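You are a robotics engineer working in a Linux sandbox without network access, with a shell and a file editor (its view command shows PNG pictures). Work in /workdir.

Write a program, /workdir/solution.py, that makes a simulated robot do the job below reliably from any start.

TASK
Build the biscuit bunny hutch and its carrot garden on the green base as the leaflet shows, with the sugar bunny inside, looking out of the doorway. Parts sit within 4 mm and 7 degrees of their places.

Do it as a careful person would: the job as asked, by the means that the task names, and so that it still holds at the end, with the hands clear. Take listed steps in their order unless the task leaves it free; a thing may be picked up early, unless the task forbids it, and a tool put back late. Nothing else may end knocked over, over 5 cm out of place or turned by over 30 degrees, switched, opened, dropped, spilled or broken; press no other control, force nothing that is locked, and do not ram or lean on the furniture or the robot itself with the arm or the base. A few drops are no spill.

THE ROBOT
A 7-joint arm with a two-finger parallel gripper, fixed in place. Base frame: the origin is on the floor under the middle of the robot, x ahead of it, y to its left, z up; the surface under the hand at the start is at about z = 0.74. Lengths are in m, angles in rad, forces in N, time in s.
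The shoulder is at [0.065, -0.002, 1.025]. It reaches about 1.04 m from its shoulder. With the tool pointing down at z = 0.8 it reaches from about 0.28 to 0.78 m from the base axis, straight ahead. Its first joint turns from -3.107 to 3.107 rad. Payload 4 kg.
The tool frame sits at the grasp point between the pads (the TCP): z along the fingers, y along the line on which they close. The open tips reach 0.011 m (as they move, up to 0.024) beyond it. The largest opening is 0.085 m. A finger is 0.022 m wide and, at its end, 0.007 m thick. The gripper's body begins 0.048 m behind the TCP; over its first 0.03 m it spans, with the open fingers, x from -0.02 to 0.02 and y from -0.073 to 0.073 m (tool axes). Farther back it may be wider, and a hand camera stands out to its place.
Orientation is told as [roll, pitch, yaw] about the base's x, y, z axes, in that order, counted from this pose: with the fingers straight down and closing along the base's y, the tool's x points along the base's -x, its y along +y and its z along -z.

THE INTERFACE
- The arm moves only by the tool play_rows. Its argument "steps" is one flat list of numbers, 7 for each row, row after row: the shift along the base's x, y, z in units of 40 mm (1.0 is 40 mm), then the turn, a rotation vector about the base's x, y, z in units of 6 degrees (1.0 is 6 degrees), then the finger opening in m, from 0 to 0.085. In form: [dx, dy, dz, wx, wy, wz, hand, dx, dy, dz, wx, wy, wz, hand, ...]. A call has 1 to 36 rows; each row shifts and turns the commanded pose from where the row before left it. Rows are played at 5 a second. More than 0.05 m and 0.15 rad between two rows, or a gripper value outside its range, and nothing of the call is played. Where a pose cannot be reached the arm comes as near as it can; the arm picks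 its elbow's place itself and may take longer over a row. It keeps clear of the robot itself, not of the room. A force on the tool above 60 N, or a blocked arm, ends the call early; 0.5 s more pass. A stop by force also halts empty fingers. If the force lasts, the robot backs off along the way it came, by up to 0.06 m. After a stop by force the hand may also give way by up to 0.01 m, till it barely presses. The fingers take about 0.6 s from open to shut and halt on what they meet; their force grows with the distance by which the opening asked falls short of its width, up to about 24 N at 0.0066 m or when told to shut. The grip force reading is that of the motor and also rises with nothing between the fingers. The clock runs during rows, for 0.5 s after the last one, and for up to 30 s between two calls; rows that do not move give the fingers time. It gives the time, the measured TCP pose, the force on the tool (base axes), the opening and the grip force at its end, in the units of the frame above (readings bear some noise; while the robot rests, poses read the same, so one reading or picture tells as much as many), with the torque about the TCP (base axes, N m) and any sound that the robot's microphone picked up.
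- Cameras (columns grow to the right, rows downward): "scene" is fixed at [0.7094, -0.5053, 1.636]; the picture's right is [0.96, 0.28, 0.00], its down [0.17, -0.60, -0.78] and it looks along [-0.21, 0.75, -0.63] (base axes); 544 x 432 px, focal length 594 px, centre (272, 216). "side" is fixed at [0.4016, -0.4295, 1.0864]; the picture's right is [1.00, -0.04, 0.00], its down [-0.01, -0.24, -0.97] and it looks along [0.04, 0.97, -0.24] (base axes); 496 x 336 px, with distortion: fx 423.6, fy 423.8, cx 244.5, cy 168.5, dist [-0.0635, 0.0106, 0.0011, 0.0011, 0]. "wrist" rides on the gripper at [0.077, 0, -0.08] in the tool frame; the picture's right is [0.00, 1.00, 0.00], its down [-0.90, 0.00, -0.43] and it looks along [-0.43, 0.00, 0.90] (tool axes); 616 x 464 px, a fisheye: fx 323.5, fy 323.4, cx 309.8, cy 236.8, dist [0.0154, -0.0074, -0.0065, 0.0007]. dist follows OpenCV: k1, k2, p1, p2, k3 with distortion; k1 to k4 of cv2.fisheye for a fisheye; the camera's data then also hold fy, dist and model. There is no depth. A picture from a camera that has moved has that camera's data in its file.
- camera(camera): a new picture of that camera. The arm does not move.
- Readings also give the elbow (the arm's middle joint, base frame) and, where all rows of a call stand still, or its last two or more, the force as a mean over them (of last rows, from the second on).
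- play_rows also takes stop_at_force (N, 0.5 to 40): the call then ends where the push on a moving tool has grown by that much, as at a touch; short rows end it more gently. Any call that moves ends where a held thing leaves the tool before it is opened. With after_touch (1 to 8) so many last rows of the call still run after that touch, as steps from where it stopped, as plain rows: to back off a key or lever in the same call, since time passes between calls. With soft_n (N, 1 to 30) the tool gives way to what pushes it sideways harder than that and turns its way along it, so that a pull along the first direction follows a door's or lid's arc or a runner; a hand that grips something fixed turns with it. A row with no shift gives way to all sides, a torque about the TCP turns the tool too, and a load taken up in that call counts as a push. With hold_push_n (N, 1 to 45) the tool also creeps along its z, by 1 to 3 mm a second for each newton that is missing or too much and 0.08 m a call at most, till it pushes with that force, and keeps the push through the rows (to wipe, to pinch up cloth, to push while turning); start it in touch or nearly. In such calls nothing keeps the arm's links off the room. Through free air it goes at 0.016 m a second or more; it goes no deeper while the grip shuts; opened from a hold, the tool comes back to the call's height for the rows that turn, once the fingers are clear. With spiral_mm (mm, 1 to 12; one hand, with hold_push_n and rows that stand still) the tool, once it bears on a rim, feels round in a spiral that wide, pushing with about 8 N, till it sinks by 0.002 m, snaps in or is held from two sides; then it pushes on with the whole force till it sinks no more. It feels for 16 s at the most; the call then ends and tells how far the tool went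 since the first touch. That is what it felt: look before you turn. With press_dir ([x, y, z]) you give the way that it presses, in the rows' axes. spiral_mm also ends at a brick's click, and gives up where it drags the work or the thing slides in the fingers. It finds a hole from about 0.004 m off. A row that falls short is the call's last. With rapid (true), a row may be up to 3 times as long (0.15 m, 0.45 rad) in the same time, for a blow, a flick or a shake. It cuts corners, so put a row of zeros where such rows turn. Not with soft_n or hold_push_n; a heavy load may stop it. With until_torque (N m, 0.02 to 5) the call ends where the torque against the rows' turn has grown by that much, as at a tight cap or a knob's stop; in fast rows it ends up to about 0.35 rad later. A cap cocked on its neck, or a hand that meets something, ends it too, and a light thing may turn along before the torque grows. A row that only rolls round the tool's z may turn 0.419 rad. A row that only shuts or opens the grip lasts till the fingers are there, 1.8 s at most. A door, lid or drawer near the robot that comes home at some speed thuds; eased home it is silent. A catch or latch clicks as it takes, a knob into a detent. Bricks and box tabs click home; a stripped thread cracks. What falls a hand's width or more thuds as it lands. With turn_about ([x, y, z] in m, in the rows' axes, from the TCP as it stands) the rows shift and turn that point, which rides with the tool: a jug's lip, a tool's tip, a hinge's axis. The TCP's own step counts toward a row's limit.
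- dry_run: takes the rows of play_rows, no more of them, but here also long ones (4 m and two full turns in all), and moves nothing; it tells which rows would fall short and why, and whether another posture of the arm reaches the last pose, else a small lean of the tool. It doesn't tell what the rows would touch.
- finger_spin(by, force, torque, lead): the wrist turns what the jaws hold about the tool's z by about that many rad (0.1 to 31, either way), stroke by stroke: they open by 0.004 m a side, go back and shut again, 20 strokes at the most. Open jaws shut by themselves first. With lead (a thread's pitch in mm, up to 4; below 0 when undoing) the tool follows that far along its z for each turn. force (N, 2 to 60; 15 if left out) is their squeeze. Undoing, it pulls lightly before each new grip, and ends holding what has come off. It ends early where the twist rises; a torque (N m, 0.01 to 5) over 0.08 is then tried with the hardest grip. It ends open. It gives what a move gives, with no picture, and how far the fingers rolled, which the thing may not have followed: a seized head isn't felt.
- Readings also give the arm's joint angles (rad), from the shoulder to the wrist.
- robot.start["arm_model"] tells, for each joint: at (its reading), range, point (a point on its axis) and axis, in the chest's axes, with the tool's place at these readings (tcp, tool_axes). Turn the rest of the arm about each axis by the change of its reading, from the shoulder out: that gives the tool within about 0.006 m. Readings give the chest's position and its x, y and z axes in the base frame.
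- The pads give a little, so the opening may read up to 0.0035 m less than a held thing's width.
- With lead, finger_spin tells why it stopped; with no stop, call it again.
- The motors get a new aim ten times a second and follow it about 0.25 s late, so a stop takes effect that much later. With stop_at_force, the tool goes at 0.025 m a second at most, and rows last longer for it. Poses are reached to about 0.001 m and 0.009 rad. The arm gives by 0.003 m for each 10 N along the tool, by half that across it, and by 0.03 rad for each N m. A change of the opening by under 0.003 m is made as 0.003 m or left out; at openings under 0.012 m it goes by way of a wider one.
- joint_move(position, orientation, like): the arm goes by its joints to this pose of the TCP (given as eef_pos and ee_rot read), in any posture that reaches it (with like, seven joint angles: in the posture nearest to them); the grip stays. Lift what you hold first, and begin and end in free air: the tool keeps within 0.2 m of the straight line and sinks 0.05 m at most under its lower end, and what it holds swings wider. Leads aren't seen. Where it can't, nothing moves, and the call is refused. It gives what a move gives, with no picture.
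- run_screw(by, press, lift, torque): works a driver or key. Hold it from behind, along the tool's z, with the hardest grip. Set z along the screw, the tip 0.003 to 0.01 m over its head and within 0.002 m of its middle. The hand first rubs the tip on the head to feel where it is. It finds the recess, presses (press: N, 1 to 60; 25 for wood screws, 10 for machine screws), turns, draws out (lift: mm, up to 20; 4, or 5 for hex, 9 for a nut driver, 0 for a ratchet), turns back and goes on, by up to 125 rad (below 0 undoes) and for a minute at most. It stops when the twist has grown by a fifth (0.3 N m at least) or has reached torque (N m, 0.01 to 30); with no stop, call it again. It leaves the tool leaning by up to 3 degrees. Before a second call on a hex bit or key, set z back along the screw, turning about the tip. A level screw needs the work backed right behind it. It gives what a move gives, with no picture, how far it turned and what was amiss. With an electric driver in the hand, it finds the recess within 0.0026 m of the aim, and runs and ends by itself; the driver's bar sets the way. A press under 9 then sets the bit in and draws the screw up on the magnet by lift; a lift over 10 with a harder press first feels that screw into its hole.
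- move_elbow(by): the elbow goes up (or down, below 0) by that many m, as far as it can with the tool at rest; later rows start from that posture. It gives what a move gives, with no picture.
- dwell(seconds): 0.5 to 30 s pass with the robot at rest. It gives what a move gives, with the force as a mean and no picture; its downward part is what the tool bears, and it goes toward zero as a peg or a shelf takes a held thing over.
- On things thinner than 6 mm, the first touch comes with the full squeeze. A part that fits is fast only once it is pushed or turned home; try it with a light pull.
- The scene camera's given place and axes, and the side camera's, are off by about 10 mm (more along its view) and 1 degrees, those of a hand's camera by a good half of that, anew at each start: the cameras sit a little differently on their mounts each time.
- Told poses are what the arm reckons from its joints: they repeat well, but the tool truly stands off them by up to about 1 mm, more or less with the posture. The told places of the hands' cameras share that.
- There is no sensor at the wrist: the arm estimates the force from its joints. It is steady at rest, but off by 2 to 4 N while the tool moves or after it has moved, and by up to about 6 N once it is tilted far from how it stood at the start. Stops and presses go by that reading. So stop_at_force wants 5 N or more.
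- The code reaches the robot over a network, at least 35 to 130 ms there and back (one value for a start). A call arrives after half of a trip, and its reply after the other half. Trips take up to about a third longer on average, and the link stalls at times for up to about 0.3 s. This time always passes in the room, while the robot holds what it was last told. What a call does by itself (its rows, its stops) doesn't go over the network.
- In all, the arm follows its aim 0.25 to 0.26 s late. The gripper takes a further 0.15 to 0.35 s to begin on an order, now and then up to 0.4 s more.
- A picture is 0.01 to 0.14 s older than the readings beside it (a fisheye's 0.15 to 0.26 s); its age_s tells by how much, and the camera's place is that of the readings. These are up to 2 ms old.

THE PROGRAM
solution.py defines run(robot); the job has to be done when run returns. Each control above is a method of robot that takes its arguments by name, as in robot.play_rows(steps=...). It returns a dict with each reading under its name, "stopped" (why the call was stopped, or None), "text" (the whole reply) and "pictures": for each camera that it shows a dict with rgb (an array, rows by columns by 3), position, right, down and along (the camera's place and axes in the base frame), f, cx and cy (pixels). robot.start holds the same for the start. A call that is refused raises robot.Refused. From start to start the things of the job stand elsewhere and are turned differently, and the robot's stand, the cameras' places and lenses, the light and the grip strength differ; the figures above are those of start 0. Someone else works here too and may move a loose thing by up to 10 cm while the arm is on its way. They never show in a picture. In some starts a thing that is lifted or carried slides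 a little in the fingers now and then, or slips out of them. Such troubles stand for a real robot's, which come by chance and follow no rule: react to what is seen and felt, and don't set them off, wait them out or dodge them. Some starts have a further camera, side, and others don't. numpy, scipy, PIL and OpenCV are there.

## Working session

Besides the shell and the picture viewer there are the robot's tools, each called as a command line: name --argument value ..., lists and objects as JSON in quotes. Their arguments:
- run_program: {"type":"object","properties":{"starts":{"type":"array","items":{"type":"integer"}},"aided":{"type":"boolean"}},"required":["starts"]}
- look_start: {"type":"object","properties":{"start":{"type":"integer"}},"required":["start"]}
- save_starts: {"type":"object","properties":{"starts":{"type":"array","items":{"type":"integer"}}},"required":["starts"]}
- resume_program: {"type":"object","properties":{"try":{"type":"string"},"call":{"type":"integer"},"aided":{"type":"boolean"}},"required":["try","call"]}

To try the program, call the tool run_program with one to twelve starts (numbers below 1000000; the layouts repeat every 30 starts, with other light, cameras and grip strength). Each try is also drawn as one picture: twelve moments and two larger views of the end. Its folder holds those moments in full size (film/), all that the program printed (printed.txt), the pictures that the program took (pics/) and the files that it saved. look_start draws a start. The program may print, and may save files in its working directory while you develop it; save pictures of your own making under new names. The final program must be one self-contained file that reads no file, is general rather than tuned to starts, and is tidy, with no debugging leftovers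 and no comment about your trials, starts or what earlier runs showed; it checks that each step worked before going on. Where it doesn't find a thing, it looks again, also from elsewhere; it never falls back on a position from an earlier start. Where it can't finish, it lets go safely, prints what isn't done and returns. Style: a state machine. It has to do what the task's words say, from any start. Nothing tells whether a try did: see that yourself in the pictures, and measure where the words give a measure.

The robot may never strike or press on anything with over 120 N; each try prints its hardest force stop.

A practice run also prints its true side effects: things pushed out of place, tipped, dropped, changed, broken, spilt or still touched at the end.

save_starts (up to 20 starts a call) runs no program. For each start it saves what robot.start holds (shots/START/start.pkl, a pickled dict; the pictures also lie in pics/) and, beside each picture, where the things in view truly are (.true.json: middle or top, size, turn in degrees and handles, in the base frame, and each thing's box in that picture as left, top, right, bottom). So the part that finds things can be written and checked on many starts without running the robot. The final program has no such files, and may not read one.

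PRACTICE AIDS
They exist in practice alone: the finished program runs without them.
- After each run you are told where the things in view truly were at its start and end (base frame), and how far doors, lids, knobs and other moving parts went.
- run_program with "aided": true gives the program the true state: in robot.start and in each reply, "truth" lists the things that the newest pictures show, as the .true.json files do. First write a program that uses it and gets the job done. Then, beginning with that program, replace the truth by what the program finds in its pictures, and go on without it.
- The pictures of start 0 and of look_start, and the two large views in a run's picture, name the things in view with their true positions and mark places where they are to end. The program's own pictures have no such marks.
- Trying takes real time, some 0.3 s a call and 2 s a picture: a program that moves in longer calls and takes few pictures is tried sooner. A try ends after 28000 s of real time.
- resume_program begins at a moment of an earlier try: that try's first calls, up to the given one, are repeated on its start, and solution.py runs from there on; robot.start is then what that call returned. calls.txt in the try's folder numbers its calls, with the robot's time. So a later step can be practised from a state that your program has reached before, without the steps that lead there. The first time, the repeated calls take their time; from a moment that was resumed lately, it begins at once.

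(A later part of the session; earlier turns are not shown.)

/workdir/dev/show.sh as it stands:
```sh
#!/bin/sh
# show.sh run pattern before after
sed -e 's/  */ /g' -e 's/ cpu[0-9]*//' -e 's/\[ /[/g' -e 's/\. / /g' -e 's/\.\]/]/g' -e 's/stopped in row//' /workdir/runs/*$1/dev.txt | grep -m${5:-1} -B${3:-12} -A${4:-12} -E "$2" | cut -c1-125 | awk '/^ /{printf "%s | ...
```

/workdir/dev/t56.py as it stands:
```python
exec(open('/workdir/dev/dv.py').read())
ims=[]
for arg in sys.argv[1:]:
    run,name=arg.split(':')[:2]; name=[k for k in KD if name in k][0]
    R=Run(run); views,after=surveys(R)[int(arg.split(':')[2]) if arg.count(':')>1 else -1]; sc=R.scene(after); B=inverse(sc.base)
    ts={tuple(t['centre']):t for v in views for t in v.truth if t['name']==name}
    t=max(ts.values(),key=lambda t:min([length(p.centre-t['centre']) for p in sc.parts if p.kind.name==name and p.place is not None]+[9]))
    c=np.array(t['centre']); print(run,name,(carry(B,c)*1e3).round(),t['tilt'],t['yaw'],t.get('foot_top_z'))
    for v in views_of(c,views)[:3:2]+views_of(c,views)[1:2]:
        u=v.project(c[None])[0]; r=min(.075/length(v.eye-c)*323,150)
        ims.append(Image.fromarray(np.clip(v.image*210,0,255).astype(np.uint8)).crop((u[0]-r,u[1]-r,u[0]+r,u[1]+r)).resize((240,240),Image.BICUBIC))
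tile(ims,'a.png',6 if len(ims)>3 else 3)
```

View /workdir/view/a.png

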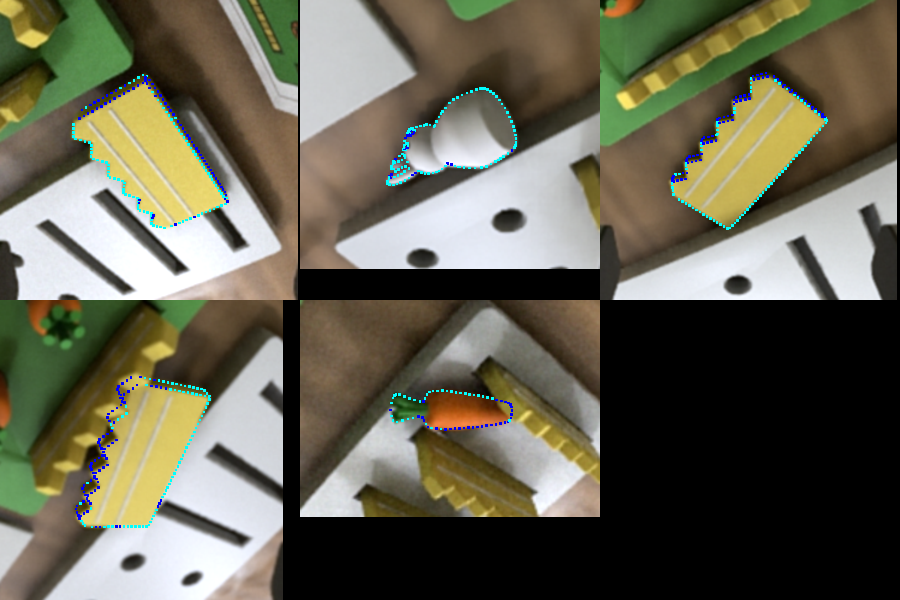

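View /workdir/view/a_bunny.png

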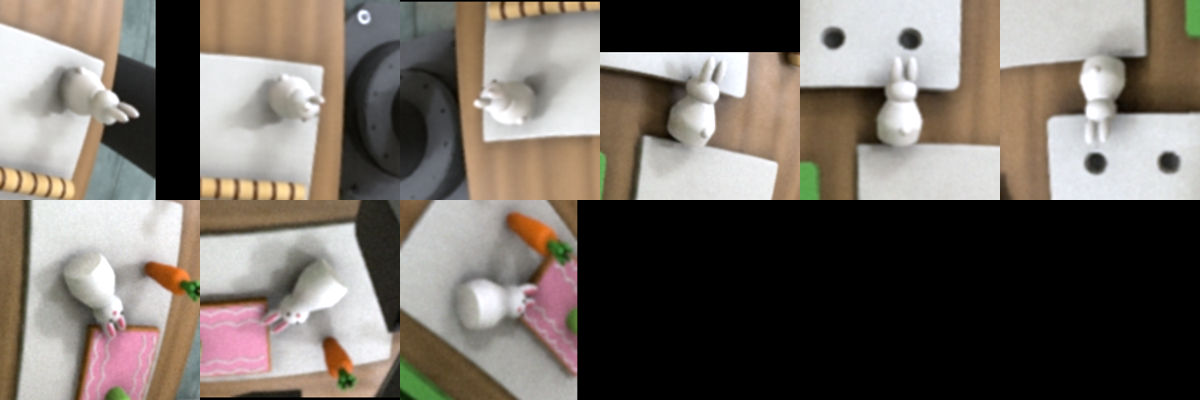

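```bash
cd /workdir && dev/show.sh 021_start234 "locate window" 0 40 | cut -c1-240 | tail -n +6 | head -12; python dev/t56.py 021_start240:roof:2 021_start239:carrot:2;  dev/show.sh 021_start237 "part is lost" 8 26 | cut -c1-200 | head -14
```

```text
put [81] t172: stop  9: the force on the tool changed by as much a | put True [0.8 0.5 10.6] |
put [86] t179: stop  9: the force on the tool changed by as much a | put True [2.8 0.1 9 ] |
put [89] t183: stop  9: the force on the tool changed by as much a | put True [-0.1 0.8 10.2] |
put [94] t190: stop  9: the force on the tool changed by as much a | put True [0.2 1.1 8.5] |
release [98] t195: fit gable 0.32 0.32 [-0.3 0.3 -0.1 -0.7 0 -0.7] err [1 0 -7] y-1 t1/8  |
check [102] t200: fit gable 0.46 0.46 [-0.9 -0.2 -0.4 -0.1 0.2 0.3] err [1 1 -7] y-1 t1/8  | off the window gable [-1 0.8 -0.5 1 ] |
choose [103] t200:
locate biscuit wall [103] t200: fit t wall 0.53 0.53 [0.3 -0.6 0.3 0 0 -1.1] err [0 1 0] y-1 t0/0  |
approach [106] t207: plan 0.0+0.0 to a side wall slant 0/0 lean 0.0/0.0 open 20 roll -2.4/-0.3 | fit t wall 0.57 0.61 [0 0.5 0.4 0 0 0.5] err [0 0 0] y-1 t0/0  |
pick [110] t219: gap 6.7 grip 25.4 |
carry_over [117] t229: held err [0 0 0] y-0 t0/0 | base 0.46 1820 [-0.8 -0.3 0.1 0 0 0.2] |
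put [119] t234: put False [-0.1 0 0.6] |
021_start240 biscuit roof [ -93. -134.   19.] 0 139.0 [0.745, 0.768]
021_start239 marzipan carrot [336.  83.  24.] 0 141.0 [0.74, 0.787]
 fit carrot 0.58 0.64 [-0.1 -0.2 0.5 -0.8 0.1 0 ] err [0 0 1] y0 t91/90  | off a carrot [-0.8 16.7 -3.5 90.6] |
approach [375] t707: plan 0.3+0.3 to a free spot slant 19/20 lean 0.0/0.0 open 27 roll 0.8/1.8 | fit carrot 0.59 0.57 [0 0 -0.1 0.1 -0.2 0 ] err [0 0 1] y0 t91/90  |
pick [378] t718: gap 11.9 grip 1.3 |
carry_over [387] t730: SETBACK the part is lost |
recover [388] t734:
survey [389] t736: base 0.74 14986 [-0.1 0 0.4 0 0 0 ] | stock fix 11112 able: able: wall: ence:1,1,2 roof: roll: rrot:2,2,2 unny: door [0.33, 1.0] | fit gable 0.36 0.35 [0.1 0.1 0.2 0.1 -0.4 0 ] err 
choose [423] t799:
locate marzipan carrot [423] t799: fit carrot 0.59 0.64 [0 -0.3 0.9 -0.8 0.2 0 ] err [-1 0 1] y0 t91/90  | off a carrot [-0.9 17.4 -3.8 90.7] |
approach [429] t829: plan 0.3+0.5 to a free spot slant 19/20 lean 0.0/0.0 open 27 roll 0.8/1.8 | fit carrot 0.59 0.54 [0.1 -0.1 -0.3 -0.2 -0.1 0 ] err [-1 0 1] y0 t90/90  |
pick [432] t840: gap 11.1 grip 0.7 | SETBACK the fingers did not get the part |
```

View /workdir/view/a.png

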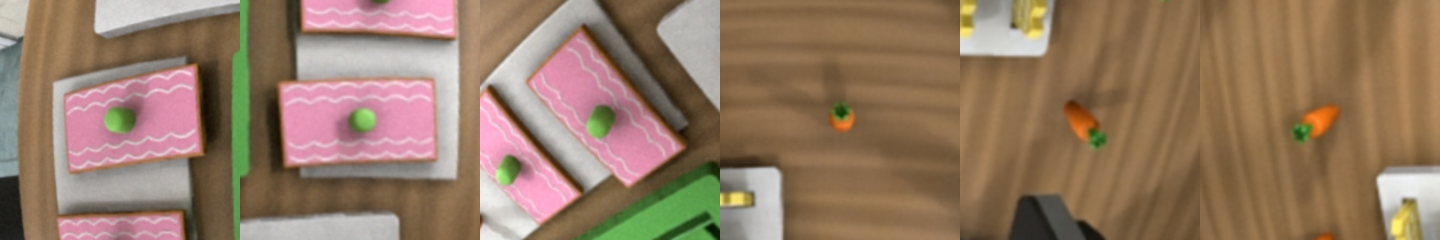

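```bash
cd /workdir && wc -l src/* && cat build.sh && ls runs | tail -15
```

```text
   256 src/a_geometry.py
   113 src/b_models.py
   306 src/c_vision.py
    51 src/d_search.py
   356 src/e_parts.py
   185 src/f_arm.py
   292 src/g_kit.py
   253 src/h_planner.py
   418 src/i_job.py
  2230 total
#!/bin/sh
cd /workdir
if [ "$1" = final ]; then cat src/[a-y]_*.py | grep -v '#DEV$' > solution.py; else cat src/[a-y]_*.py dev/wrap.py | sed -e "s/^_LIMIT = 99/_LIMIT = ${1:-99}/" -e "s/^_DROP = {}/_DROP = dict(${2:-})/" > solution.py; fi
python -c "import ast;ast.parse(open('/workdir/solution.py').read())" && wc -l solution.py
020_start224
020_start225
020_start227
021_start230
021_start231
021_start232
021_start233
021_start234
021_start235
021_start236
021_start237
021_start238
021_start239
021_start240
021_start241
```

```bash
cd /workdir && cat src/i_job.py
```

```text
# ---------------------------------------------------------------------------------------------
# The job
# ---------------------------------------------------------------------------------------------

# The points of the table (mm from the base) that a survey looks at, with the camera's bearing, slant and distance
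OVERVIEWS = [(40, -60, 0, 25, 330), (-160, -70, 0, 25, 330), (-20, 0, 0, 10, 200), (300, -70, 0, 25, 330),
             (320, -40, -90, 15, 330), (120, -150, -90, 20, 330), (30, 0, -90, 0, 220), (-200, -120, -90, 15, 330),
             (-230, -70, 180, 25, 330), (0, 0, 180, 35, 220), (0, -100, 180, 25, 330), (270, -70, 180, 25, 330)]
WALL_RACK_SPOT = (-0.235, -0.03, 0.04)
# Where a part is tried in turn, in mm along and across its slot; one try is well aside, to feel the rim's height
PROBES = [(0, 0), (1.4, 0), (-1.4, 0), (0, 1.2), (0, -1.2), (0, 4), (0, 0), (2.8, 0), (-2.8, 0), (1.2, 1.2),
          (-1.2, -1.2), (4.3, 0), (-4.3, 0), (0, 2.4), (0, -2.4), (6, 0), (-6, 0), (1.2, -1.2), (-1.2, 1.2), (0, 0)]
# How far (mm) the foot of a panel that tips is set over, from one try to the next
NUDGES = (1, -2, 1.5, -1)
SAG = 8.5 * MM
TOUCH = 7
PATIENCE = 14


class Job:
    """The state machine. Each state is a method that does its work and returns the next state.

    part: the part in work; place: where it belongs; target: where it goes next; origin: where it came from
    stance: how the hand stands at it; grasp: how it is held, while it is
    """

    def __init__(self, robot):
        self.robot, self.arm = robot, Arm(robot)
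        self.scene = self.white = self.mount = self.lost_at = None
        self.part = self.place = self.target = self.origin = self.stance = self.grasp = None
        self.doubts, self.shorts, self.leans = [], [], []
        self.setbacks, self.searches, self.reviewed = 0, 0, False

    def run(self):
        state = self.find_base
        while state is not None:
            _state(self, state)  #DEV
            try:
                state = state()
            except (Interrupted, self.robot.Refused) as trouble:
                if isinstance(trouble, Dropped):
                    self.lose()
                state = self.setback(trouble, self.recover)

    def setback(self, reason, state):
        """Counts something that went wrong, and passes on to a state while patience lasts."""
        _note("   SETBACK", str(reason)[:120])  #DEV
        self.setbacks += 1
        if self.setbacks <= PATIENCE:
            return state
        if self.setbacks == PATIENCE + 1:
            print(f"Giving up: {reason}.")
        return self.give_up if self.setbacks <= PATIENCE + 5 else self.report

    # ---- Moving and looking

    @property
    def load(self):
        """The part in the fingers, if any."""
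        return None if self.grasp is None else self.part

    def go(self, goal, opening=None):
        """Goes to a pose by a clear way. The fingers narrow before they set out, and widen once there."""
        arm = self.arm
        if opening is not None and opening < arm.opening:
            arm.set_opening(opening)
        if arm.is_turned_over:
            yaw = heading(arm.T @ DOWN) + wrap(bearing_of(arm.home) - bearing_of(arm.T)) - arm.roll / 3
            self.travel(shift(*arm.home[:3, 3]) @ turn(z=yaw) @ DOWN, None)
            arm.straighten()
        self.travel(goal, arm.roll)
        if opening is not None and opening > arm.opening:
            arm.set_opening(opening)

    def travel(self, goal, roll):
        arm = self.arm
        shapes = [(fingers(max(arm.opening, arm.gap)), pose()), (WRIST, pose())]
        if self.load:
            shapes.append((self.part.kind.shape, inverse(self.grasp.T)))
        way = plan_way(arm.T, roll, goal, shapes, self.scene.obstacles(self.load))
        if way is None:
            raise Interrupted("there is no clear way")
        arm.follow(way)

    def look(self):
        """A view from where the hand is."""
        picture, hand = self.arm.snap()
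        if self.load:
            self.part.T = self.arm.T @ inverse(self.grasp.T)
            hand.append(self.part.thing)
        view = View(picture, self.white, hand)
        if self.mount is not None:
            view.T = view.told @ self.mount
        _seen(self, view)  #DEV
        return view

    def look_from(self, poses):
        """The views from those of the poses that exist."""
        views = []
        for T in poses:
            if T is not None:
                self.go(T, None if self.load else WIDE_OPEN)
                views.append(self.look())
        return views

    def look_closely(self, point, angles=(90, -30, 210), nearest=0.17):
        """Views of a point, looking toward these angles from the base's x; from all round if none are given."""
        bearings = [heading(self.scene.base) + angle * DEG for angle in angles]
        return self.look_from(plan_view(self.scene, point, [bearing], self.arm.roll, nearest) for bearing in bearings)

    def look_across(self):
        """A view of the part from the side, across the way that the camera sees it from the stance."""
        across = np.arctan2(*self.stance.held[1::-1, 1])
        return self.look_from([plan_view(self.scene, self.part.centre, (across, across + np.pi), self.arm.roll)])

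    def overviews(self, spots):
        """Poses that look at spots of the table; each setback shifts them a little, for a fresh look."""
        base, aside = self.scene.base, 0.02 * min(self.setbacks, 1) * ray_toward(2.4 * self.setbacks, np.pi / 2)
        return [plan_overview(self.scene, carry(base, (u * MM, v * MM, 16 * MM)) + aside, heading(base) + bearing * DEG,
                              slant * DEG, distance * MM) for u, v, bearing, slant, distance in spots]

    # ---- Finding things

    def find_base(self):
        """Gets a rough place from the fixed camera, or else from above, and makes sure of it from close by."""
        middle = np.array([0.4, 0.1])
        view = View(self.robot.camera(camera="scene")["pictures"]["scene"])
        score, base = spot_base(view, middle, 0.75, 5 * MM)
        if score < 0.2 or self.setbacks % 2:
            bearing = (0.8, 0.1, 1.4, -0.6)[self.setbacks // 2 % 4]
            high = turn(z=bearing) @ shift(0.42, 0, TABLE + 0.42) @ DOWN
            self.arm.follow([within_reach(T) for T in sweep_to(self.arm.T, high, self.arm.roll)])
            score, base = spot_base(self.look(), middle, 0.75, 5 * MM)
        if score > 0.2:
            self.scene = Scene(base)
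            for view in self.look_from(self.overviews(OVERVIEWS[:1])):
                score, base = spot_base(view, base[:3, 3], 0.25, 3 * MM)
                if score > 0.3:
                    self.scene = Scene(base)
                    return self.survey
        return self.setback("the base is not to be seen", self.find_base)

    def survey(self):
        """Looks over the whole table, and closely where a part was lost, and finds all that is on it."""
        scene = self.scene
        views = self.look_from(self.overviews(OVERVIEWS))
        views += self.look_closely(carry(scene.base, WALL_RACK_SPOT), [90], 0.26)
        if self.lost_at is not None:
            views += self.look_closely(self.lost_at, nearest=0.24)
        if self.mount is None:
            self.white = np.median([view.white for view in views], 0)
            for view in views:
                view.balance(self.white)
            scene.base, self.mount = calibrate(scene.base, views)
        else:
            scene.find_base_again(views)
        scene.take_stock(views, self.load)
        _stock(self, views)  #DEV
        if self.load:
            return self.carry_over
        if any(scene.missing().values()) and self.searches < 2:
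            self.searches += 1
            return self.setback("not all parts are to be seen", self.survey)
        self.doubts = scene.doubtful(views)
        return self.choose

    def choose(self):
        """Picks the next place in the leaflet's order, and the part for it."""
        scene = self.scene
        if self.doubts:
            self.part = self.doubts.pop()
            return self.inspect
        step = next((step for step in STEPS if not all(map(scene.part_at, step))), None)
        if not self.reviewed and (step is None or (step is ROOF_STEP and not any(map(scene.part_at, step)))):
            return self.review
        if step is None:
            return self.leave
        parts = [part for part in scene.parts if part.kind is step[0].kind and part.place is None and not part.is_stuck]
        if not parts:
            return self.setback(f"there is no {step[0].kind.name} to be had", self.survey)
        self.part, self.place, self.stance = best_pair(scene, parts, [place for place in step if not scene.part_at(place)])
        return self.locate

    def locate(self):
        """Looks at the part from close by, from all round if it has to be seen in full."""
        part, scene = self.part, self.scene
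        in_full = part.kind is BUNNIES or part.is_askew or self.stance is None
        part.views = self.look_closely(part.centre) if in_full else self.look_across()
        if not scene.confirm(part):
            self.lost_at = part.centre
            return self.setback(f"the {part.kind.name} is not where it was", self.survey)
        if self.place is None:
            return self.approach
        if scene.is_in_place(part, self.place):
            part.place, self.reviewed = self.place, False
            return self.choose
        above = scene.lying_over(self.place)
        if above:
            self.part, self.place, self.stance = above, None, None
            return self.locate
        return self.approach

    def approach(self):
        """Brings the fingers over the part and looks at it once more."""
        part, scene = self.part, self.scene
        stance, self.target = plan_route(scene, part, self.place)
        if stance is None:
            part.is_stuck, self.lost_at = True, part.centre
            return self.setback(f"the {part.kind.name} cannot be taken", self.choose)
        _plan(self, stance)  #DEV
        self.go(stance.clear, stance.opening)
        part.views.append(self.look())
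        before = part.T
        if not scene.confirm(part):
            return self.setback(f"the {part.kind.name} has moved", self.survey)
        self.stance = stance = stance.moved(part.T @ inverse(before))
        if not self.arm.is_at(stance.clear, 15 * MM, 12 * DEG) or stance.crowding(scene.obstacles(part)) == np.inf:
            return self.setback("the fingers have no room", self.approach)
        return self.pick

    # ---- Handling parts

    def holds(self):
        """Whether the fingers have stopped on the part. Under the lightest squeeze that doesn't show."""
        arm, grasp = self.arm, self.stance.grasp
        stopped = arm.grip > 2 or arm.gap > arm.opening + 0.6 * MM or grasp.squeeze < MM
        return stopped and arm.gap < grasp.width + 3 * MM

    def lose(self):
        """Forgets the part that was held; it has to be found anew, most likely below the hand."""
        if self.load:
            self.scene.parts.remove(self.part)
            self.lost_at, self.searches = np.r_[self.arm.T[:2, 3], TABLE + 20 * MM], 0
        self.grasp = None

    def tighten(self):
        """Shuts the fingers that stand around the part."""
        arm, stance = self.arm, self.stance
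        if stance.lean:
            arm.set_opening(stance.grasp.width + SLACK)
            arm.settle(arm.T @ inverse(stance.loose) @ stance.held)
        arm.set_opening(stance.grasp.width - stance.grasp.squeeze)
        _note("   gap %.1f grip %.1f" % (arm.gap / MM, arm.grip))  #DEV

    def loosen(self):
        """Opens the fingers just enough to free the part."""
        arm, stance = self.arm, self.stance
        self.grasp = None
        arm.set_opening(stance.grasp.width + SLACK)
        if stance.lean:
            arm.settle(arm.T @ inverse(stance.held) @ stance.loose)
        arm.set_opening(stance.opening)

    def withdraw(self):
        """Draws the open fingers back, the way that they would come."""
        arm, stance = self.arm, self.stance
        arm.follow(line(arm.T, within_reach(arm.T @ inverse(stance.loose) @ stance.clear), 8 * MM))

    def pick(self):
        """Takes the part, and lifts it; a panel that leans in a slot is first set upright."""
        arm, stance, part = self.arm, self.stance, self.part
        arm.settle(stance.clear)
        if arm.feel(line(stance.clear, stance.loose, 6 * MM), TOUCH + 1):
            arm.follow(line(arm.T, stance.clear, 10 * MM))
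            return self.setback("the fingers met something", self.locate)
        arm.settle(stance.loose)
        self.tighten()
        if not self.holds():
            self.loosen()
            self.withdraw()
            return self.setback("the fingers did not get the part", self.survey)
        self.grasp, part.place, self.lost_at, self.shorts, self.leans = stance.grasp, None, None, [], []
        slotted = part.kind in PANEL_KINDS and tilt(stance.T) < SLOT_LEAN
        T = leaned_in_slot(stance.T, 0) if slotted else stance.T
        self.origin = Place("where it was", part.kind, (0, 0, 0), 10 * slotted, inverse(self.scene.base) @ T)
        if slotted and abs(lean_of(stance.T)) > 2.5 * DEG:
            stance = stance.moved(T @ inverse(stance.T))
            arm.follow(line(arm.T, stance.held, 3 * MM))
        arm.follow(line(arm.T, stance.lifted(30 * MM), 5 * MM))
        return self.carry_over

    def carry_over(self):
        """Takes the part over its target, and sees whether the base is still where it was."""
        scene, part, target = self.scene, self.part, self.target
        stance = Stop(scene, part, target).stance(self.grasp)[0]
        if stance is None:
            return self.setback("the part cannot be put in as it is held", self.put_back)
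        self.go(stance.lifted(target.depth + 16 * MM))
        if not self.holds():
            return self.setback("the part is lost", self.recover)
        before = scene.base
        if target in PLACES + SPARE_SLOTS and not scene.confirm_base([self.look()], part):
            return self.setback("the base has moved", self.survey)
        self.stance = stance.moved(scene.base @ inverse(before))
        return self.put

    def lower(self, entry, bottom):
        """Goes down by feel; tells by how much a touch stopped the part short of its place."""
        arm = self.arm
        arm.settle(entry, self.grasp.T)
        touched = arm.feel(line(entry, raised(bottom, -MM), 3 * MM), TOUCH)
        _note("   put", touched, _r(np.r_[(arm.T[:3, 3] - self.stance.held[:3, 3]) @ self.stance.T[:3, :3], 0, 0, 0])[:3])  #DEV
        return arm.T[2, 3] - bottom[2, 3] if touched else 0.0

    def put(self):
        """Lowers the part. It may hang low in the fingers; if it stops higher still, it is tried a little aside."""
        arm, stance, target = self.arm, self.stance, self.target
        along_slot, across_slot = np.multiply(PROBES[len(self.shorts)], MM)
        aside = shift(*carry(turn(z=heading(stance.T)), (along_slot, across_slot, 0)))
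        short = self.lower(aside @ stance.lifted(arm.T[2, 3] - stance.held[2, 3]), aside @ stance.held)
        self.shorts.append(short)
        if short < max(SAG, max(self.shorts) - 7 * MM) or (target is self.origin and len(self.shorts) > 5):
            return self.release
        arm.follow(line(arm.T, aside @ stance.lifted(short + target.depth + 3 * MM), 6 * MM))
        if len(self.shorts) % 5 or target is self.origin:
            return self.put
        return self.setback("the part does not go in", self.carry_over if len(self.shorts) < len(PROBES) else self.put_back)

    def put_back(self):
        """Takes the part back to where it came from or, if it can't go there, sets it down where it is."""
        arm = self.arm
        if self.target is not self.origin:
            self.target, self.shorts = self.origin, []
            return self.carry_over
        arm.feel(line(arm.T, raised(arm.T, TABLE - arm.T[2, 3]), 4 * MM), TOUCH)
        self.loosen()
        self.withdraw()
        self.scene.parts.remove(self.part)
        return self.setback("the part had to be set down", self.survey)

    def release(self):
        """Frees the part. The fingers stay around a panel till it is seen to stand by itself."""
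        part, scene, target = self.part, self.scene, self.target
        part.T = raised(self.stance.T, scene.goal(target)[2, 3] - self.stance.T[2, 3])
        part.place, self.reviewed = target if target in PLACES else None, False
        self.loosen()
        if part.kind in PANEL_KINDS and target.depth and len(self.leans) < len(NUDGES):
            part.views = [self.look()]
            if scene.confirm(part, IN_PLACE) and abs(lean_of(part.T)) > 2 * DEG:
                self.leans.append(lean_of(part.T))
                return self.reseat
        self.withdraw()
        return self.check if part.place else self.setback(f"the {part.kind.name} is not yet in its place", self.choose)

    def reseat(self):
        """Takes a panel that tips again, and sets its foot over a little within the slot."""
        arm, stance = self.arm, self.stance
        self.tighten()
        self.grasp, self.part.place = stance.grasp, None
        seated = shift(*stance.T[:3, 1] * np.sign(self.leans[0]) * NUDGES[len(self.leans) - 1] * MM) @ arm.T
        arm.follow([raised(arm.T, 3 * MM)])
        self.lower(raised(seated, 3 * MM), seated)
        return self.release

    # ---- Checking

    def check(self):
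        """Makes sure that the part just put stands in its place."""
        part, scene = self.part, self.scene
        part.views = [self.look()]
        if part.kind is BUNNIES:
            part.views += self.look_closely(part.centre, [90])
        elif part.place in ON_HUTCH:
            part.views += self.look_closely(part.centre, [180 if part.place.T[0, 2] > 0 else 0])
        return self.choose if scene.confirm(part, IN_PLACE) and scene.is_in_place(part, part.place) else self.inspect

    def inspect(self):
        """Looks from all round at a part that seems to be off its place. If it is, it has to be put again."""
        part, scene = self.part, self.scene
        part.views = self.look_closely(part.centre)
        scene.confirm_base(part.views)
        seen = scene.confirm(part)
        if seen and scene.is_in_place(part, part.place):
            return self.choose
        name, part.place = part.place.name, None
        return self.setback(f"{name} is off its place", self.choose if seen else self.survey)

    def review(self):
        """Looks all round what has been built, before the roof closes it in and when it is finished."""
        scene = self.scene
        views = self.look_closely(carry(scene.base, (0, 0, 0.05)), (90, 10, 170), 0.22)
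        if not scene.confirm_base(views):
            return self.setback("the base has moved", self.survey)
        self.doubts, self.reviewed = scene.doubtful(views), True
        return self.choose

    # ---- Endings

    def recover(self):
        """After a move that ended early: backs off upward, and takes the job up again."""
        arm = self.arm
        if self.load and not self.holds():
            self.lose()
        if not self.load and arm.gap > arm.opening + 0.6 * MM:
            arm.set_opening(arm.gap + RELEASE_ROOM)
        arm.back_off(0.04, 2 * TOUCH)
        if self.mount is None:
            return self.find_base
        return self.carry_over if self.load else self.survey

    def give_up(self):
        return self.put_back if self.load else self.leave

    def leave(self):
        """Takes the hand well away from the work."""
        if self.scene is not None:
            self.go(within_reach(shift(*carry(self.scene.base, (0, -0.2, 0.26))) @ turn(z=heading(self.arm.T @ DOWN)) @ DOWN))
        return self.report

    def report(self):
        missing = [place.name for place in PLACES if self.scene is None or self.scene.part_at(place) is None]
        print("Not in place: " + ", ".join(missing) if missing else "The hutch and its garden are built.")


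def run(robot):
    Job(robot).run()
```

```bash
cd /workdir && cat src/e_parts.py src/d_search.py
```

```text
# ---------------------------------------------------------------------------------------------
# Finding things: cues that many views agree on, then the fit of a shape
# ---------------------------------------------------------------------------------------------

HUES = ("biscuit", "orange", "yellow", "pink", "leaf", "white", "wood")
CUES = HUES + ("rings", "sugar")
FINE, COARSE = 1.25 * MM, 4 * MM
LOOSE = (4, 4, 4, 12, 12, 12) * MM_DEG
PLUMB = (3, 3, 1, 0.02, 0.02, 3) * MM_DEG
SLOT_LEAN = 25 * DEG
CLEARLY = 1.4


def smooth(image, width):
    return cv2.GaussianBlur(image, (0, 0), width / FINE)


def ring_cue(rgb):
    """Thin dark lines across pale wafer."""
    closed = cv2.morphologyEx(rgb, cv2.MORPH_CLOSE, np.ones((5, 5)))
    dip = 1 - rgb.mean(-1) / (closed.mean(-1) + 1e-3)
    return np.minimum(6 * smooth(np.clip(4 * dip - 0.6, 0, 1) * likeness(closed, "wafer"), 3.5 * MM), 1)


def sugar_cue(rgb):
    """White that is shaded on a small scale, as a figure is and a tray is not."""
    white = smooth(likeness(rgb, "white"), 1 * MM)
    inside = np.clip(2 * cv2.erode(white, np.ones((3, 3))) - 0.6, 0, 1)

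    def mean(image, width):
        return smooth(image * inside, width) / (smooth(inside, width) + 1e-3)

    light = np.log(rgb.mean(-1) + 0.1)
    return np.minimum(12 * mean(np.abs(mean(light, 1.2 * MM) - mean(light, 6 * MM)), 3 * MM), 1) * white


class Volume:
    """A grid over the table that holds, for each cue, the share of the views that show it there."""

    def __init__(self, frame, low, high, views, ignored=()):
        level, margin = 15 * MM, 0.05
        self.plan = Plan(frame, low, high, COARSE)
        fine = Plan(frame, np.subtract(low, margin), np.add(high, margin), FINE)
        rows, columns = self.plan.cells.shape[:2]
        total = np.zeros((len(CUES) + 1, 30, rows, columns), np.float32)
        for view in views:
            rgb, seen = fine.lay(view, level, ignored)
            cues = [smooth(likeness(rgb, hue), 1.5 * MM) for hue in HUES] + [ring_cue(rgb), sugar_cue(rgb), 1]
            images = [(cue * seen).astype(np.float32) for cue in cues]
            eye = carry(inverse(frame), view.eye)
            for layer in range(total.shape[1]):
                scale = (eye[2] - level) / max(eye[2] - layer * COARSE, 1e-3)
                warp = np.c_[np.eye(2) * COARSE * scale, eye[:2] + (self.plan.low - eye[:2]) * scale - fine.low] / FINE
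                for sums, image in zip(total, images):
                    sums[layer] += cv2.warpAffine(image, warp, (columns, rows),
                                                  flags=cv2.INTER_LINEAR | cv2.WARP_INVERSE_MAP)
        self.cues = dict(zip(CUES, total[:-1] / np.maximum(total[-1] + 0.5, 2.5)))

    def scores(self, signs, T):
        """For each cell, how well a thing's signs are met when it has pose T from that cell."""
        product = 1.0
        for cue, points, allowance in signs:
            layers, pad = self.cues[cue], 60
            rows, columns = layers.shape[1:]
            total = np.zeros((rows + 2 * pad, columns + 2 * pad), np.float32)
            for x, y, z in np.round(carry(T, points) / COARSE).astype(int):
                total[pad - y:pad - y + rows, pad - x:pad - x + columns] += layers[np.clip(z, 0, len(layers) - 1)]
            product = product * (total[pad:-pad, pad:-pad] / len(points) + allowance) / (1 + allowance)
        return product

    def score_at(self, signs, T):
        """How well a thing's signs are met when it has pose T."""
        local = inverse(self.plan.frame) @ T
        column, row = np.round((local[:2, 3] - self.plan.low) / COARSE).astype(int)
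        scores = self.scores(signs, shift(*-local[:2, 3]) @ local)
        return scores[row, column] if 0 <= row < len(scores) and 0 <= column < scores.shape[1] else 0.0

    def candidates(self, kind, rests, known):
        """The poses, for one way to rest, at which the cues speak for a kind of thing; scored, the likeliest first."""
        cells = self.plan.cells
        ground = np.zeros(cells.shape[:2])
        for shape, T in known:
            if shape.flat:
                ground[lies_within(carry(self.plan.frame, np.dstack([cells, ground + MM])), [(shape, T)])] = shape.high[2]
        footprint = np.ptp(carry(rests[0], kind.shape.corners), axis=0)[:2].max()
        poses, scores = [], []
        for level in np.unique(ground):
            borne = ndimage.maximum_filter(ground == level, int(footprint / 2 / COARSE))
            for T in (shift(z=level) @ rest for rest in rests):
                if carry(T, kind.shape.corners)[:, 2].min() > -MM and (level == 0 or not kind.shape.flat):
                    poses.append(T)
                    scores.append(self.scores(kind.signs, T) * borne)
        if not poses:
            return []
        best, which = np.max(scores, 0), np.argmax(scores, 0)
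        found = [(best[y, x], self.plan.frame @ shift(*cells[y, x]) @ poses[which[y, x]])
                 for y, x in np.argwhere((best == ndimage.maximum_filter(best, 5)) & (best > kind.faintest))]
        return sorted((entry for entry in found if not lies_within(kind.centre(entry[1]), known)), key=lambda entry: -entry[0])


def core(shape, colour, most=40):
    """Points spread through a shape's solids of one colour."""
    grid = np.stack(np.meshgrid(*(np.arange(np.ceil(a / MM), b / MM) * MM for a, b in zip(shape.low, shape.high))), -1)
    points = grid.reshape(-1, 3)
    depth = np.min([solid.distance(points) for solid in shape.solids if solid.colour == colour], 0)
    points = points[depth < max(0.6 * depth.min(), -2.5 * MM)]
    chosen = [points[0]]
    gaps = np.inf
    while len(chosen) < most:
        gaps = np.minimum(gaps, np.linalg.norm(points - chosen[-1], axis=1))
        if gaps.max() < COARSE:
            break
        chosen.append(points[gaps.argmax()])
    return np.array(chosen)


def lean_of(T):
    """How far a panel leans about its bottom edge."""
    return float(np.arctan2(T[2, 1], T[2, 2]))


def leaned_in_slot(T, lean):
    """A panel's pose once it has rocked to this lean."""
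    return T @ turned_about(pose(), (0, 0, 6 * MM), (lean - lean_of(T), 0, 0))


def resting(shape, lean, yaws, sunk=0, spin=0):
    """A shape's poses about a point of the ground: spun on its face, leaned, at these yaws, sunk by so many mm."""
    leaned = turn(x=lean * DEG) @ turn(y=spin * DEG) @ shift(z=-shape.middle[2])
    lift = -carry(leaned, shape.corners)[:, 2].min() - sunk * MM
    return [shift(z=lift) @ turn(z=yaw * DEG) @ leaned for yaw in yaws]


class Kind:
    """A kind of thing, how it is recognised and, if it is a part, how it is held.

    signs: cues, each with the points (mm) that should show it and how far it may be missing
    rests: the ways in which it usually rests, as resting() takes them; falls: those after a fall
    play: how far (mm, degrees) the thing may be off such a rest, along and about its own axes
    faintest, least: the lowest score of its signs, and the lowest agreement of its outline
    twins: the turns after which it looks the same
    """

    def __init__(self, name, shape, count, signs, rests, play, faintest=0.2, least=0.2, falls=(), twins=(), grasps=()):
        self.name, self.shape, self.count, self.faintest, self.least = name, shape, count, faintest, least
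        self.signs = [(cue, core(shape, cue) if points is None else np.multiply(points, MM), allowance)
                      for cue, points, allowance in signs]
        self.rests, self.falls = ([resting(shape, *way) for way in ways] for ways in (rests, falls))
        self.play = np.multiply(play, MM_DEG)
        self.twins, self.is_round = twins, len(twins) > 2
        self.grasps = sorted(grasps, key=lambda grasp: grasp.cost)

    def centre(self, T):
        return carry(T, self.shape.middle)

    def refine(self, T, views, others, play=None):
        """The best fitting pose near T, and the agreement of the views with it."""
        views = views_of(self.centre(T), views)
        if play is None:
            play = self.play if tilt(T) < 5 * DEG else np.maximum(self.play, LOOSE)
        if self.is_round:
            play = np.r_[play[:5], 0.1 * DEG]
        fitted = fit(self.shape, T, views, play, others, (8, 5, 3, 2))
        better = self.second_guess(T, fitted, views, others)
        if better is not fitted:
            fitted = fit(self.shape, better, views, play * np.repeat([0.5, 1], 3), others, (3, 3, 2, 2))
        return fitted, agreement(self.shape, fitted, views, others)[0]

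    def second_guess(self, start, fitted, views, others):
        """A better start, for kinds whose outline can mislead a fit."""
        return fitted

    def variants(self, T):
        """The poses that a thing last known at T may well have taken by itself."""
        return [T]

    def near_misses(self, T):
        """The poses in which a thing may come to rest after a fall over its place T."""
        return self.variants(T)

    def telltale(self, T, views):
        """0 to 1: how clearly the views show what the outline alone doesn't tell."""
        return 0.0

    def is_evident(self, T, views, share):
        """Whether views from all round show enough, besides this share of the outline, to go by."""
        return True


class PanelKind(Kind):
    def refine(self, T, views, others, play=None):
        """Left to itself a panel can't rest at a slight lean: if it fits about as well upright, it is upright."""
        fitted, share = super().refine(T, views, others, play)
        if play is None and tilt(fitted) < 6 * DEG:
            upright = shift(*self.centre(fitted)) @ turn(z=heading(fitted)) @ shift(*-self.shape.middle)
            return max((fitted, 0.85 * share), super().refine(upright, views, others, PLUMB), key=lambda found: found[1])
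        return fitted, share

    def variants(self, T):
        """A panel may lean to either side of its slot."""
        if tilt(T) > SLOT_LEAN:
            return [T]
        return [T] + [leaned_in_slot(T, lean * DEG) for lean in (0, -4, 4, -8, 8, -12, 12, -17, 17, -22, 22)]

    def near_misses(self, T):
        """It may also stand on a corner in its slot."""
        spun = [self.spun(T, side * degrees) for side in (-1, 1) for degrees in (12, 25, 38)]
        return self.variants(T) + [shift(z=T[2, 3] - carry(S, self.shape.corners)[:, 2].min()) @ S for S in spun]

    def spun(self, T, degrees):
        """A panel's pose after a turn within its own plane."""
        return T @ turned_about(pose(), self.shape.middle, (0, degrees * DEG, 0))


class WallKind(PanelKind):
    WINDOW = [(x, z) for x in (-12, 0, 12) for z in range(27, 47, 3)] + [(x, z) for x in range(-9, 10, 3) for z in (25.3, 47.4)]

    def second_guess(self, start, fitted, views, others):
        """The outline is nearly square; the iced window tells which edge is the top."""
        poses = [fitted] + [self.spun(fitted, degrees) for degrees in (90, 180, 270)]
        white, seen = np.zeros((2, len(poses)))
        for view, (i, T) in itertools.product(views, enumerate(poses)):
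            facing = unit(view.eye - self.centre(T)) @ T[:3, 1]
            points = carry(T, [(x * MM, np.sign(facing) * 3 * MM, z * MM) for x, z in self.WINDOW])
            pixels = view.project(points)
            weights = facing ** 2 * view.sample(pixels, view.unblocked) * ~hidden(view.eye, points, others)
            red, blue = hue_of(view.sample(pixels))
            white[i] += weights @ np.clip(1.2 + blue - red, 0, 1)
            seen[i] += weights.sum()
        scores = white / (seen + 3) + (0.06, 0, 0, 0)
        return poses[scores.argmax()] if seen.min() > 5 else fitted


class FenceKind(PanelKind):
    def second_guess(self, start, fitted, views, others):
        """Only its small pickets tell the top of a fence that lies."""
        if tilt(fitted) < SLOT_LEAN:
            return fitted
        other = fit(self.shape, self.spun(fitted, 180), views, LOOSE, others, (4, 3, 2))
        return max(fitted, other, key=lambda T: agreement(self.shape, T, views, others))


class DoorwayKind(PanelKind):
    def telltale(self, T, views):
        """The pale rack shows through the doorway."""
        points = carry(T, [(x * MM, 0, z * MM) for x in (-12, -4, 4, 12) for z in range(20, 46, 5)])
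        view = max(views_of(points[0], views), key=lambda view: abs(unit(view.eye - points[0]) @ T[:3, 1])
                   / length(view.eye - points[0]), default=views[0])
        red, blue = hue_of(view.sample(view.project(points)))
        return np.mean(red - blue < 0.45)


class RollKind(Kind):
    def second_guess(self, start, fitted, views, others):
        """The rings repeat, so a fit may be off by one."""
        return max([fitted, fitted @ shift(z=-12 * MM), fitted @ shift(z=12 * MM)],
                   key=lambda T: agreement(self.shape, T, views, others))

    def near_misses(self, T):
        """It may lie on either roof, against the knob."""
        across = np.cross(UP, T[:3, 2])
        return [shift(*across * side * 21 * MM - UP * 6 * MM) @ turned_about(T, T[:3, 3], UP * yaw * DEG) @ shift(z=slid * MM)
                for side in (-1, 1) for yaw in (-10, 0, 10) for slid in (-18, 0, 18)] + [T]


class CarrotKind(Kind):
    def second_guess(self, start, fitted, views, others):
        """One that lies fits nearly as well end for end."""
        if tilt(fitted) < 70 * DEG:
            return fitted
        other = fit(self.shape, turned_about(fitted, carry(fitted, (0, 0, 17.5 * MM)), UP * np.pi), views, LOOSE, others, (4, 3, 2))
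        return max(fitted, other, key=lambda T: agreement(self.shape, T, views, others))

    def near_misses(self, T):
        """It may lean in its hole."""
        return [T] + [T @ turned_about(pose(), (0, 0, 10 * MM), ray_toward(bearing * DEG, np.pi / 2) * 16 * DEG)
                      for bearing in range(0, 360, 45)]


class BunnyKind(Kind):
    def second_guess(self, start, fitted, views, others):
        """The outline is nearly round; the face tells the way that the bunny looks."""
        def moves(most):
            steps = np.arange(-most, most + 1, 1.5) * MM
            return np.array([shift(x, y) for x in steps for y in steps])[:, None] @ [turn(z=yaw * DEG) for yaw in range(0, 360, 10)]

        poses = np.vstack([start @ moves(9 if tilt(start) < 5 * DEG else 4.5), fitted @ moves(4.5)]).reshape(-1, 4, 4)
        scores = face_evidence(poses, views)
        return poses[scores.argmax()] if scores.max() > 0.5 else fitted

    def telltale(self, T, views):
        return np.clip(face_evidence(T[None], views_of(self.centre(T), views))[0] / 4, 0, 0.3)

    def is_evident(self, T, views, share):
        """Much else is white, so the face has to show unless the bunny lies on it."""
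        return face_evidence(T[None], views)[0] > 0.5 or (T[2, 1] > 0.5 and share > 0.32)


def face_evidence(poses, views):
    """For each pose, how much the views show the bunny's pink ears and dark eyes where they should."""
    def shown(view, points, normal):
        pixels = view.project(np.einsum("nij,kj->nki", poses[:, :3, :3], np.multiply(points, MM)) + poses[:, None, :3, 3])
        facing = (unit(view.eye - poses[:, :3, 3]) * (poses[:, :3, :3] @ unit(normal))).sum(1)
        return view.sample(pixels), np.clip(2 * facing - 0.2, 0, 1) * view.sample(pixels[:, 0], view.unblocked)

    total = np.zeros(len(poses))
    for view, x in itertools.product(views, (-4.3, 4.3)):
        rgb, weight = shown(view, [(x, -2.2, 39.5), (x, -2.2, 43), (x, -2.2, 46.5), (0, -12.2, 29)], (0, -1, 0.15))
        ear = likeness(rgb, "rose").mean(1)
        around = carry(turn(-0.3, 0, x / 9), [(0, 0, 0), (2.8, 0.4, 0), (-2.8, 0.4, 0), (0, 0.4, 2.8), (0, 0.4, -2.8)])
        rgb, sideways = shown(view, around + (x, -10.8, 32.1), (x / 9, -0.85, 0.3))
        light, fur = rgb.mean(-1), likeness(rgb[:, 1:], "white").mean(1)
        eye = np.clip(4 * (1 - light[:, 0] / (np.sort(light[:, 1:], 1)[:, 1] + 1e-3)), 0, 1)
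        total += weight * (ear * fur - 0.15) + sideways * (eye * fur - 0.2) / 2
    return total


def views_of(point, views, most=7):
    """The nearest of the views that show a point."""
    views = [view for view in views if view.sample(view.project(point[None]), view.unblocked)[0] > 0.5]
    return sorted(views, key=lambda view: length(view.eye - point))[:most]


def lies_within(points, things):
    """Whether points are in the box around one of the things."""
    margin = np.array([4, 4, 0]) * MM
    return np.any([(np.abs(carry(inverse(T), points) - shape.middle) < (shape.high - shape.low) / 2 + margin).all(-1)
                   for shape, T in things], 0)


def recognise(volume, kind, count, views, known, crowd=(), hints=(), fallen=False):
    """Up to so many things of a kind, apart from the things known and clear of a crowd: poses and agreements.

    Hints are scored poses that are worth a try in any case.
    """
    taken = [thing for thing in known if thing[0] is not ROOF or kind.shape is ROOF or not fallen]
    starts = [(score, T) for score, T in hints if score > kind.faintest]
    ways = kind.rests + kind.falls * fallen
    for rank, rests in enumerate(ways):
        usual, spots = rank == 0, []
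        for score, T in volume.candidates(kind, rests, taken):
            tried = sum(length(kind.centre(T) - spot) < 30 * MM for spot in spots)
            if tried <= usual and len(spots) < (count + 2) * (1 + usual + usual * fallen):
                if clearance([(kind.shape, T)], crowd, 6 * MM) >= (-3 if fallen else 6) * MM:
                    spots.append(kind.centre(T))
                    starts.append((score, T))
    fits = [(score, *kind.refine(T, views, known)) for score, T in starts]
    fits.sort(key=lambda entry: -entry[0] / 2 - entry[2] - kind.telltale(entry[1], views))
    recognise.log = [(round(a, 2), T, round(s, 2)) for s, T, a in fits]  #DEV
    found = []
    for _, T, share in fits:
        if share > kind.least and not lies_within(kind.centre(T), taken + [(kind.shape, other) for other, _ in found]):
            found.append((T, share))
    return found[:count]


# ---------------------------------------------------------------------------------------------
# Finding the flat things: the base, the racks, the tray and the leaflets
# ---------------------------------------------------------------------------------------------

class Plan:
    """A level grid in some frame, on which pictures are laid out as seen from above."""

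    def __init__(self, frame, low, high, pitch):
        self.frame, self.low, self.pitch = frame, np.array(low, float), pitch
        self.cells = np.stack(np.meshgrid(*(np.arange(a, b, pitch) for a, b in zip(low, high))), -1)

    def lay(self, view, height, ignored=()):
        """A view's colours at the cells, taken at this height, and 1 where it sees them past the things ignored."""
        pixels = view.project(carry(self.frame, np.dstack([self.cells, np.full(self.cells.shape[:2], height)])))
        return view.sample(pixels), view.sample(pixels, view.apart_from(ignored))

    def chart(self, views, height, measure):
        """The mean, over the views that see each cell, of a measure of its colour; 0 if none does."""
        total, count = 0.0, 0.0
        for view in views:
            rgb, seen = self.lay(view, height)
            total, count = total + measure(rgb) * seen, count + seen
        return (total / np.maximum(count, 0.5)).astype(np.float32)

    def best_match(self, chart, pattern, yaws):
        """Where a pattern of weighted outlines suits the chart best: the score (to 1) and the pose."""
        size = int(max(np.linalg.norm(outline, axis=1).max() for outline, _ in pattern) * MM / self.pitch) + 2
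        best = (-np.inf, None)
        for yaw in yaws:
            stencil = np.zeros((2 * size + 1, 2 * size + 1), np.float32)
            for outline, weight in pattern:
                corners = np.asarray(outline) @ turn(z=yaw)[:2, :2].T * MM / self.pitch + size
                cv2.fillPoly(stencil, [np.round(corners * 16).astype(np.int32)], weight, shift=4)
            scores = cv2.filter2D(chart, -1, stencil / np.abs(stencil).sum(), borderType=cv2.BORDER_CONSTANT)
            cell = np.unravel_index(scores.argmax(), scores.shape)
            if scores[cell] > best[0]:
                best = (scores[cell], self.frame @ shift(*self.cells[cell]) @ turn(z=yaw))
        return best


BASE_PATTERN = ([(rectangle(0, 0, 296, 172), -1), (rectangle(0, 0, 256, 132), 1)]
                + [(outline, -2) for outline in SLOTS])


def spot_base(view, middle, half, pitch):
    """The pose within a square at which one view looks most like the base, and the score."""
    plan = Plan(shift(*middle[:2], TABLE), (-half, -half), (half, half), pitch)
    chart = plan.chart([view], 16 * MM, lambda rgb: 2 * likeness(rgb, "green") - 1)
    return plan.best_match(chart, BASE_PATTERN, np.arange(0, 360, 4) * DEG)
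```

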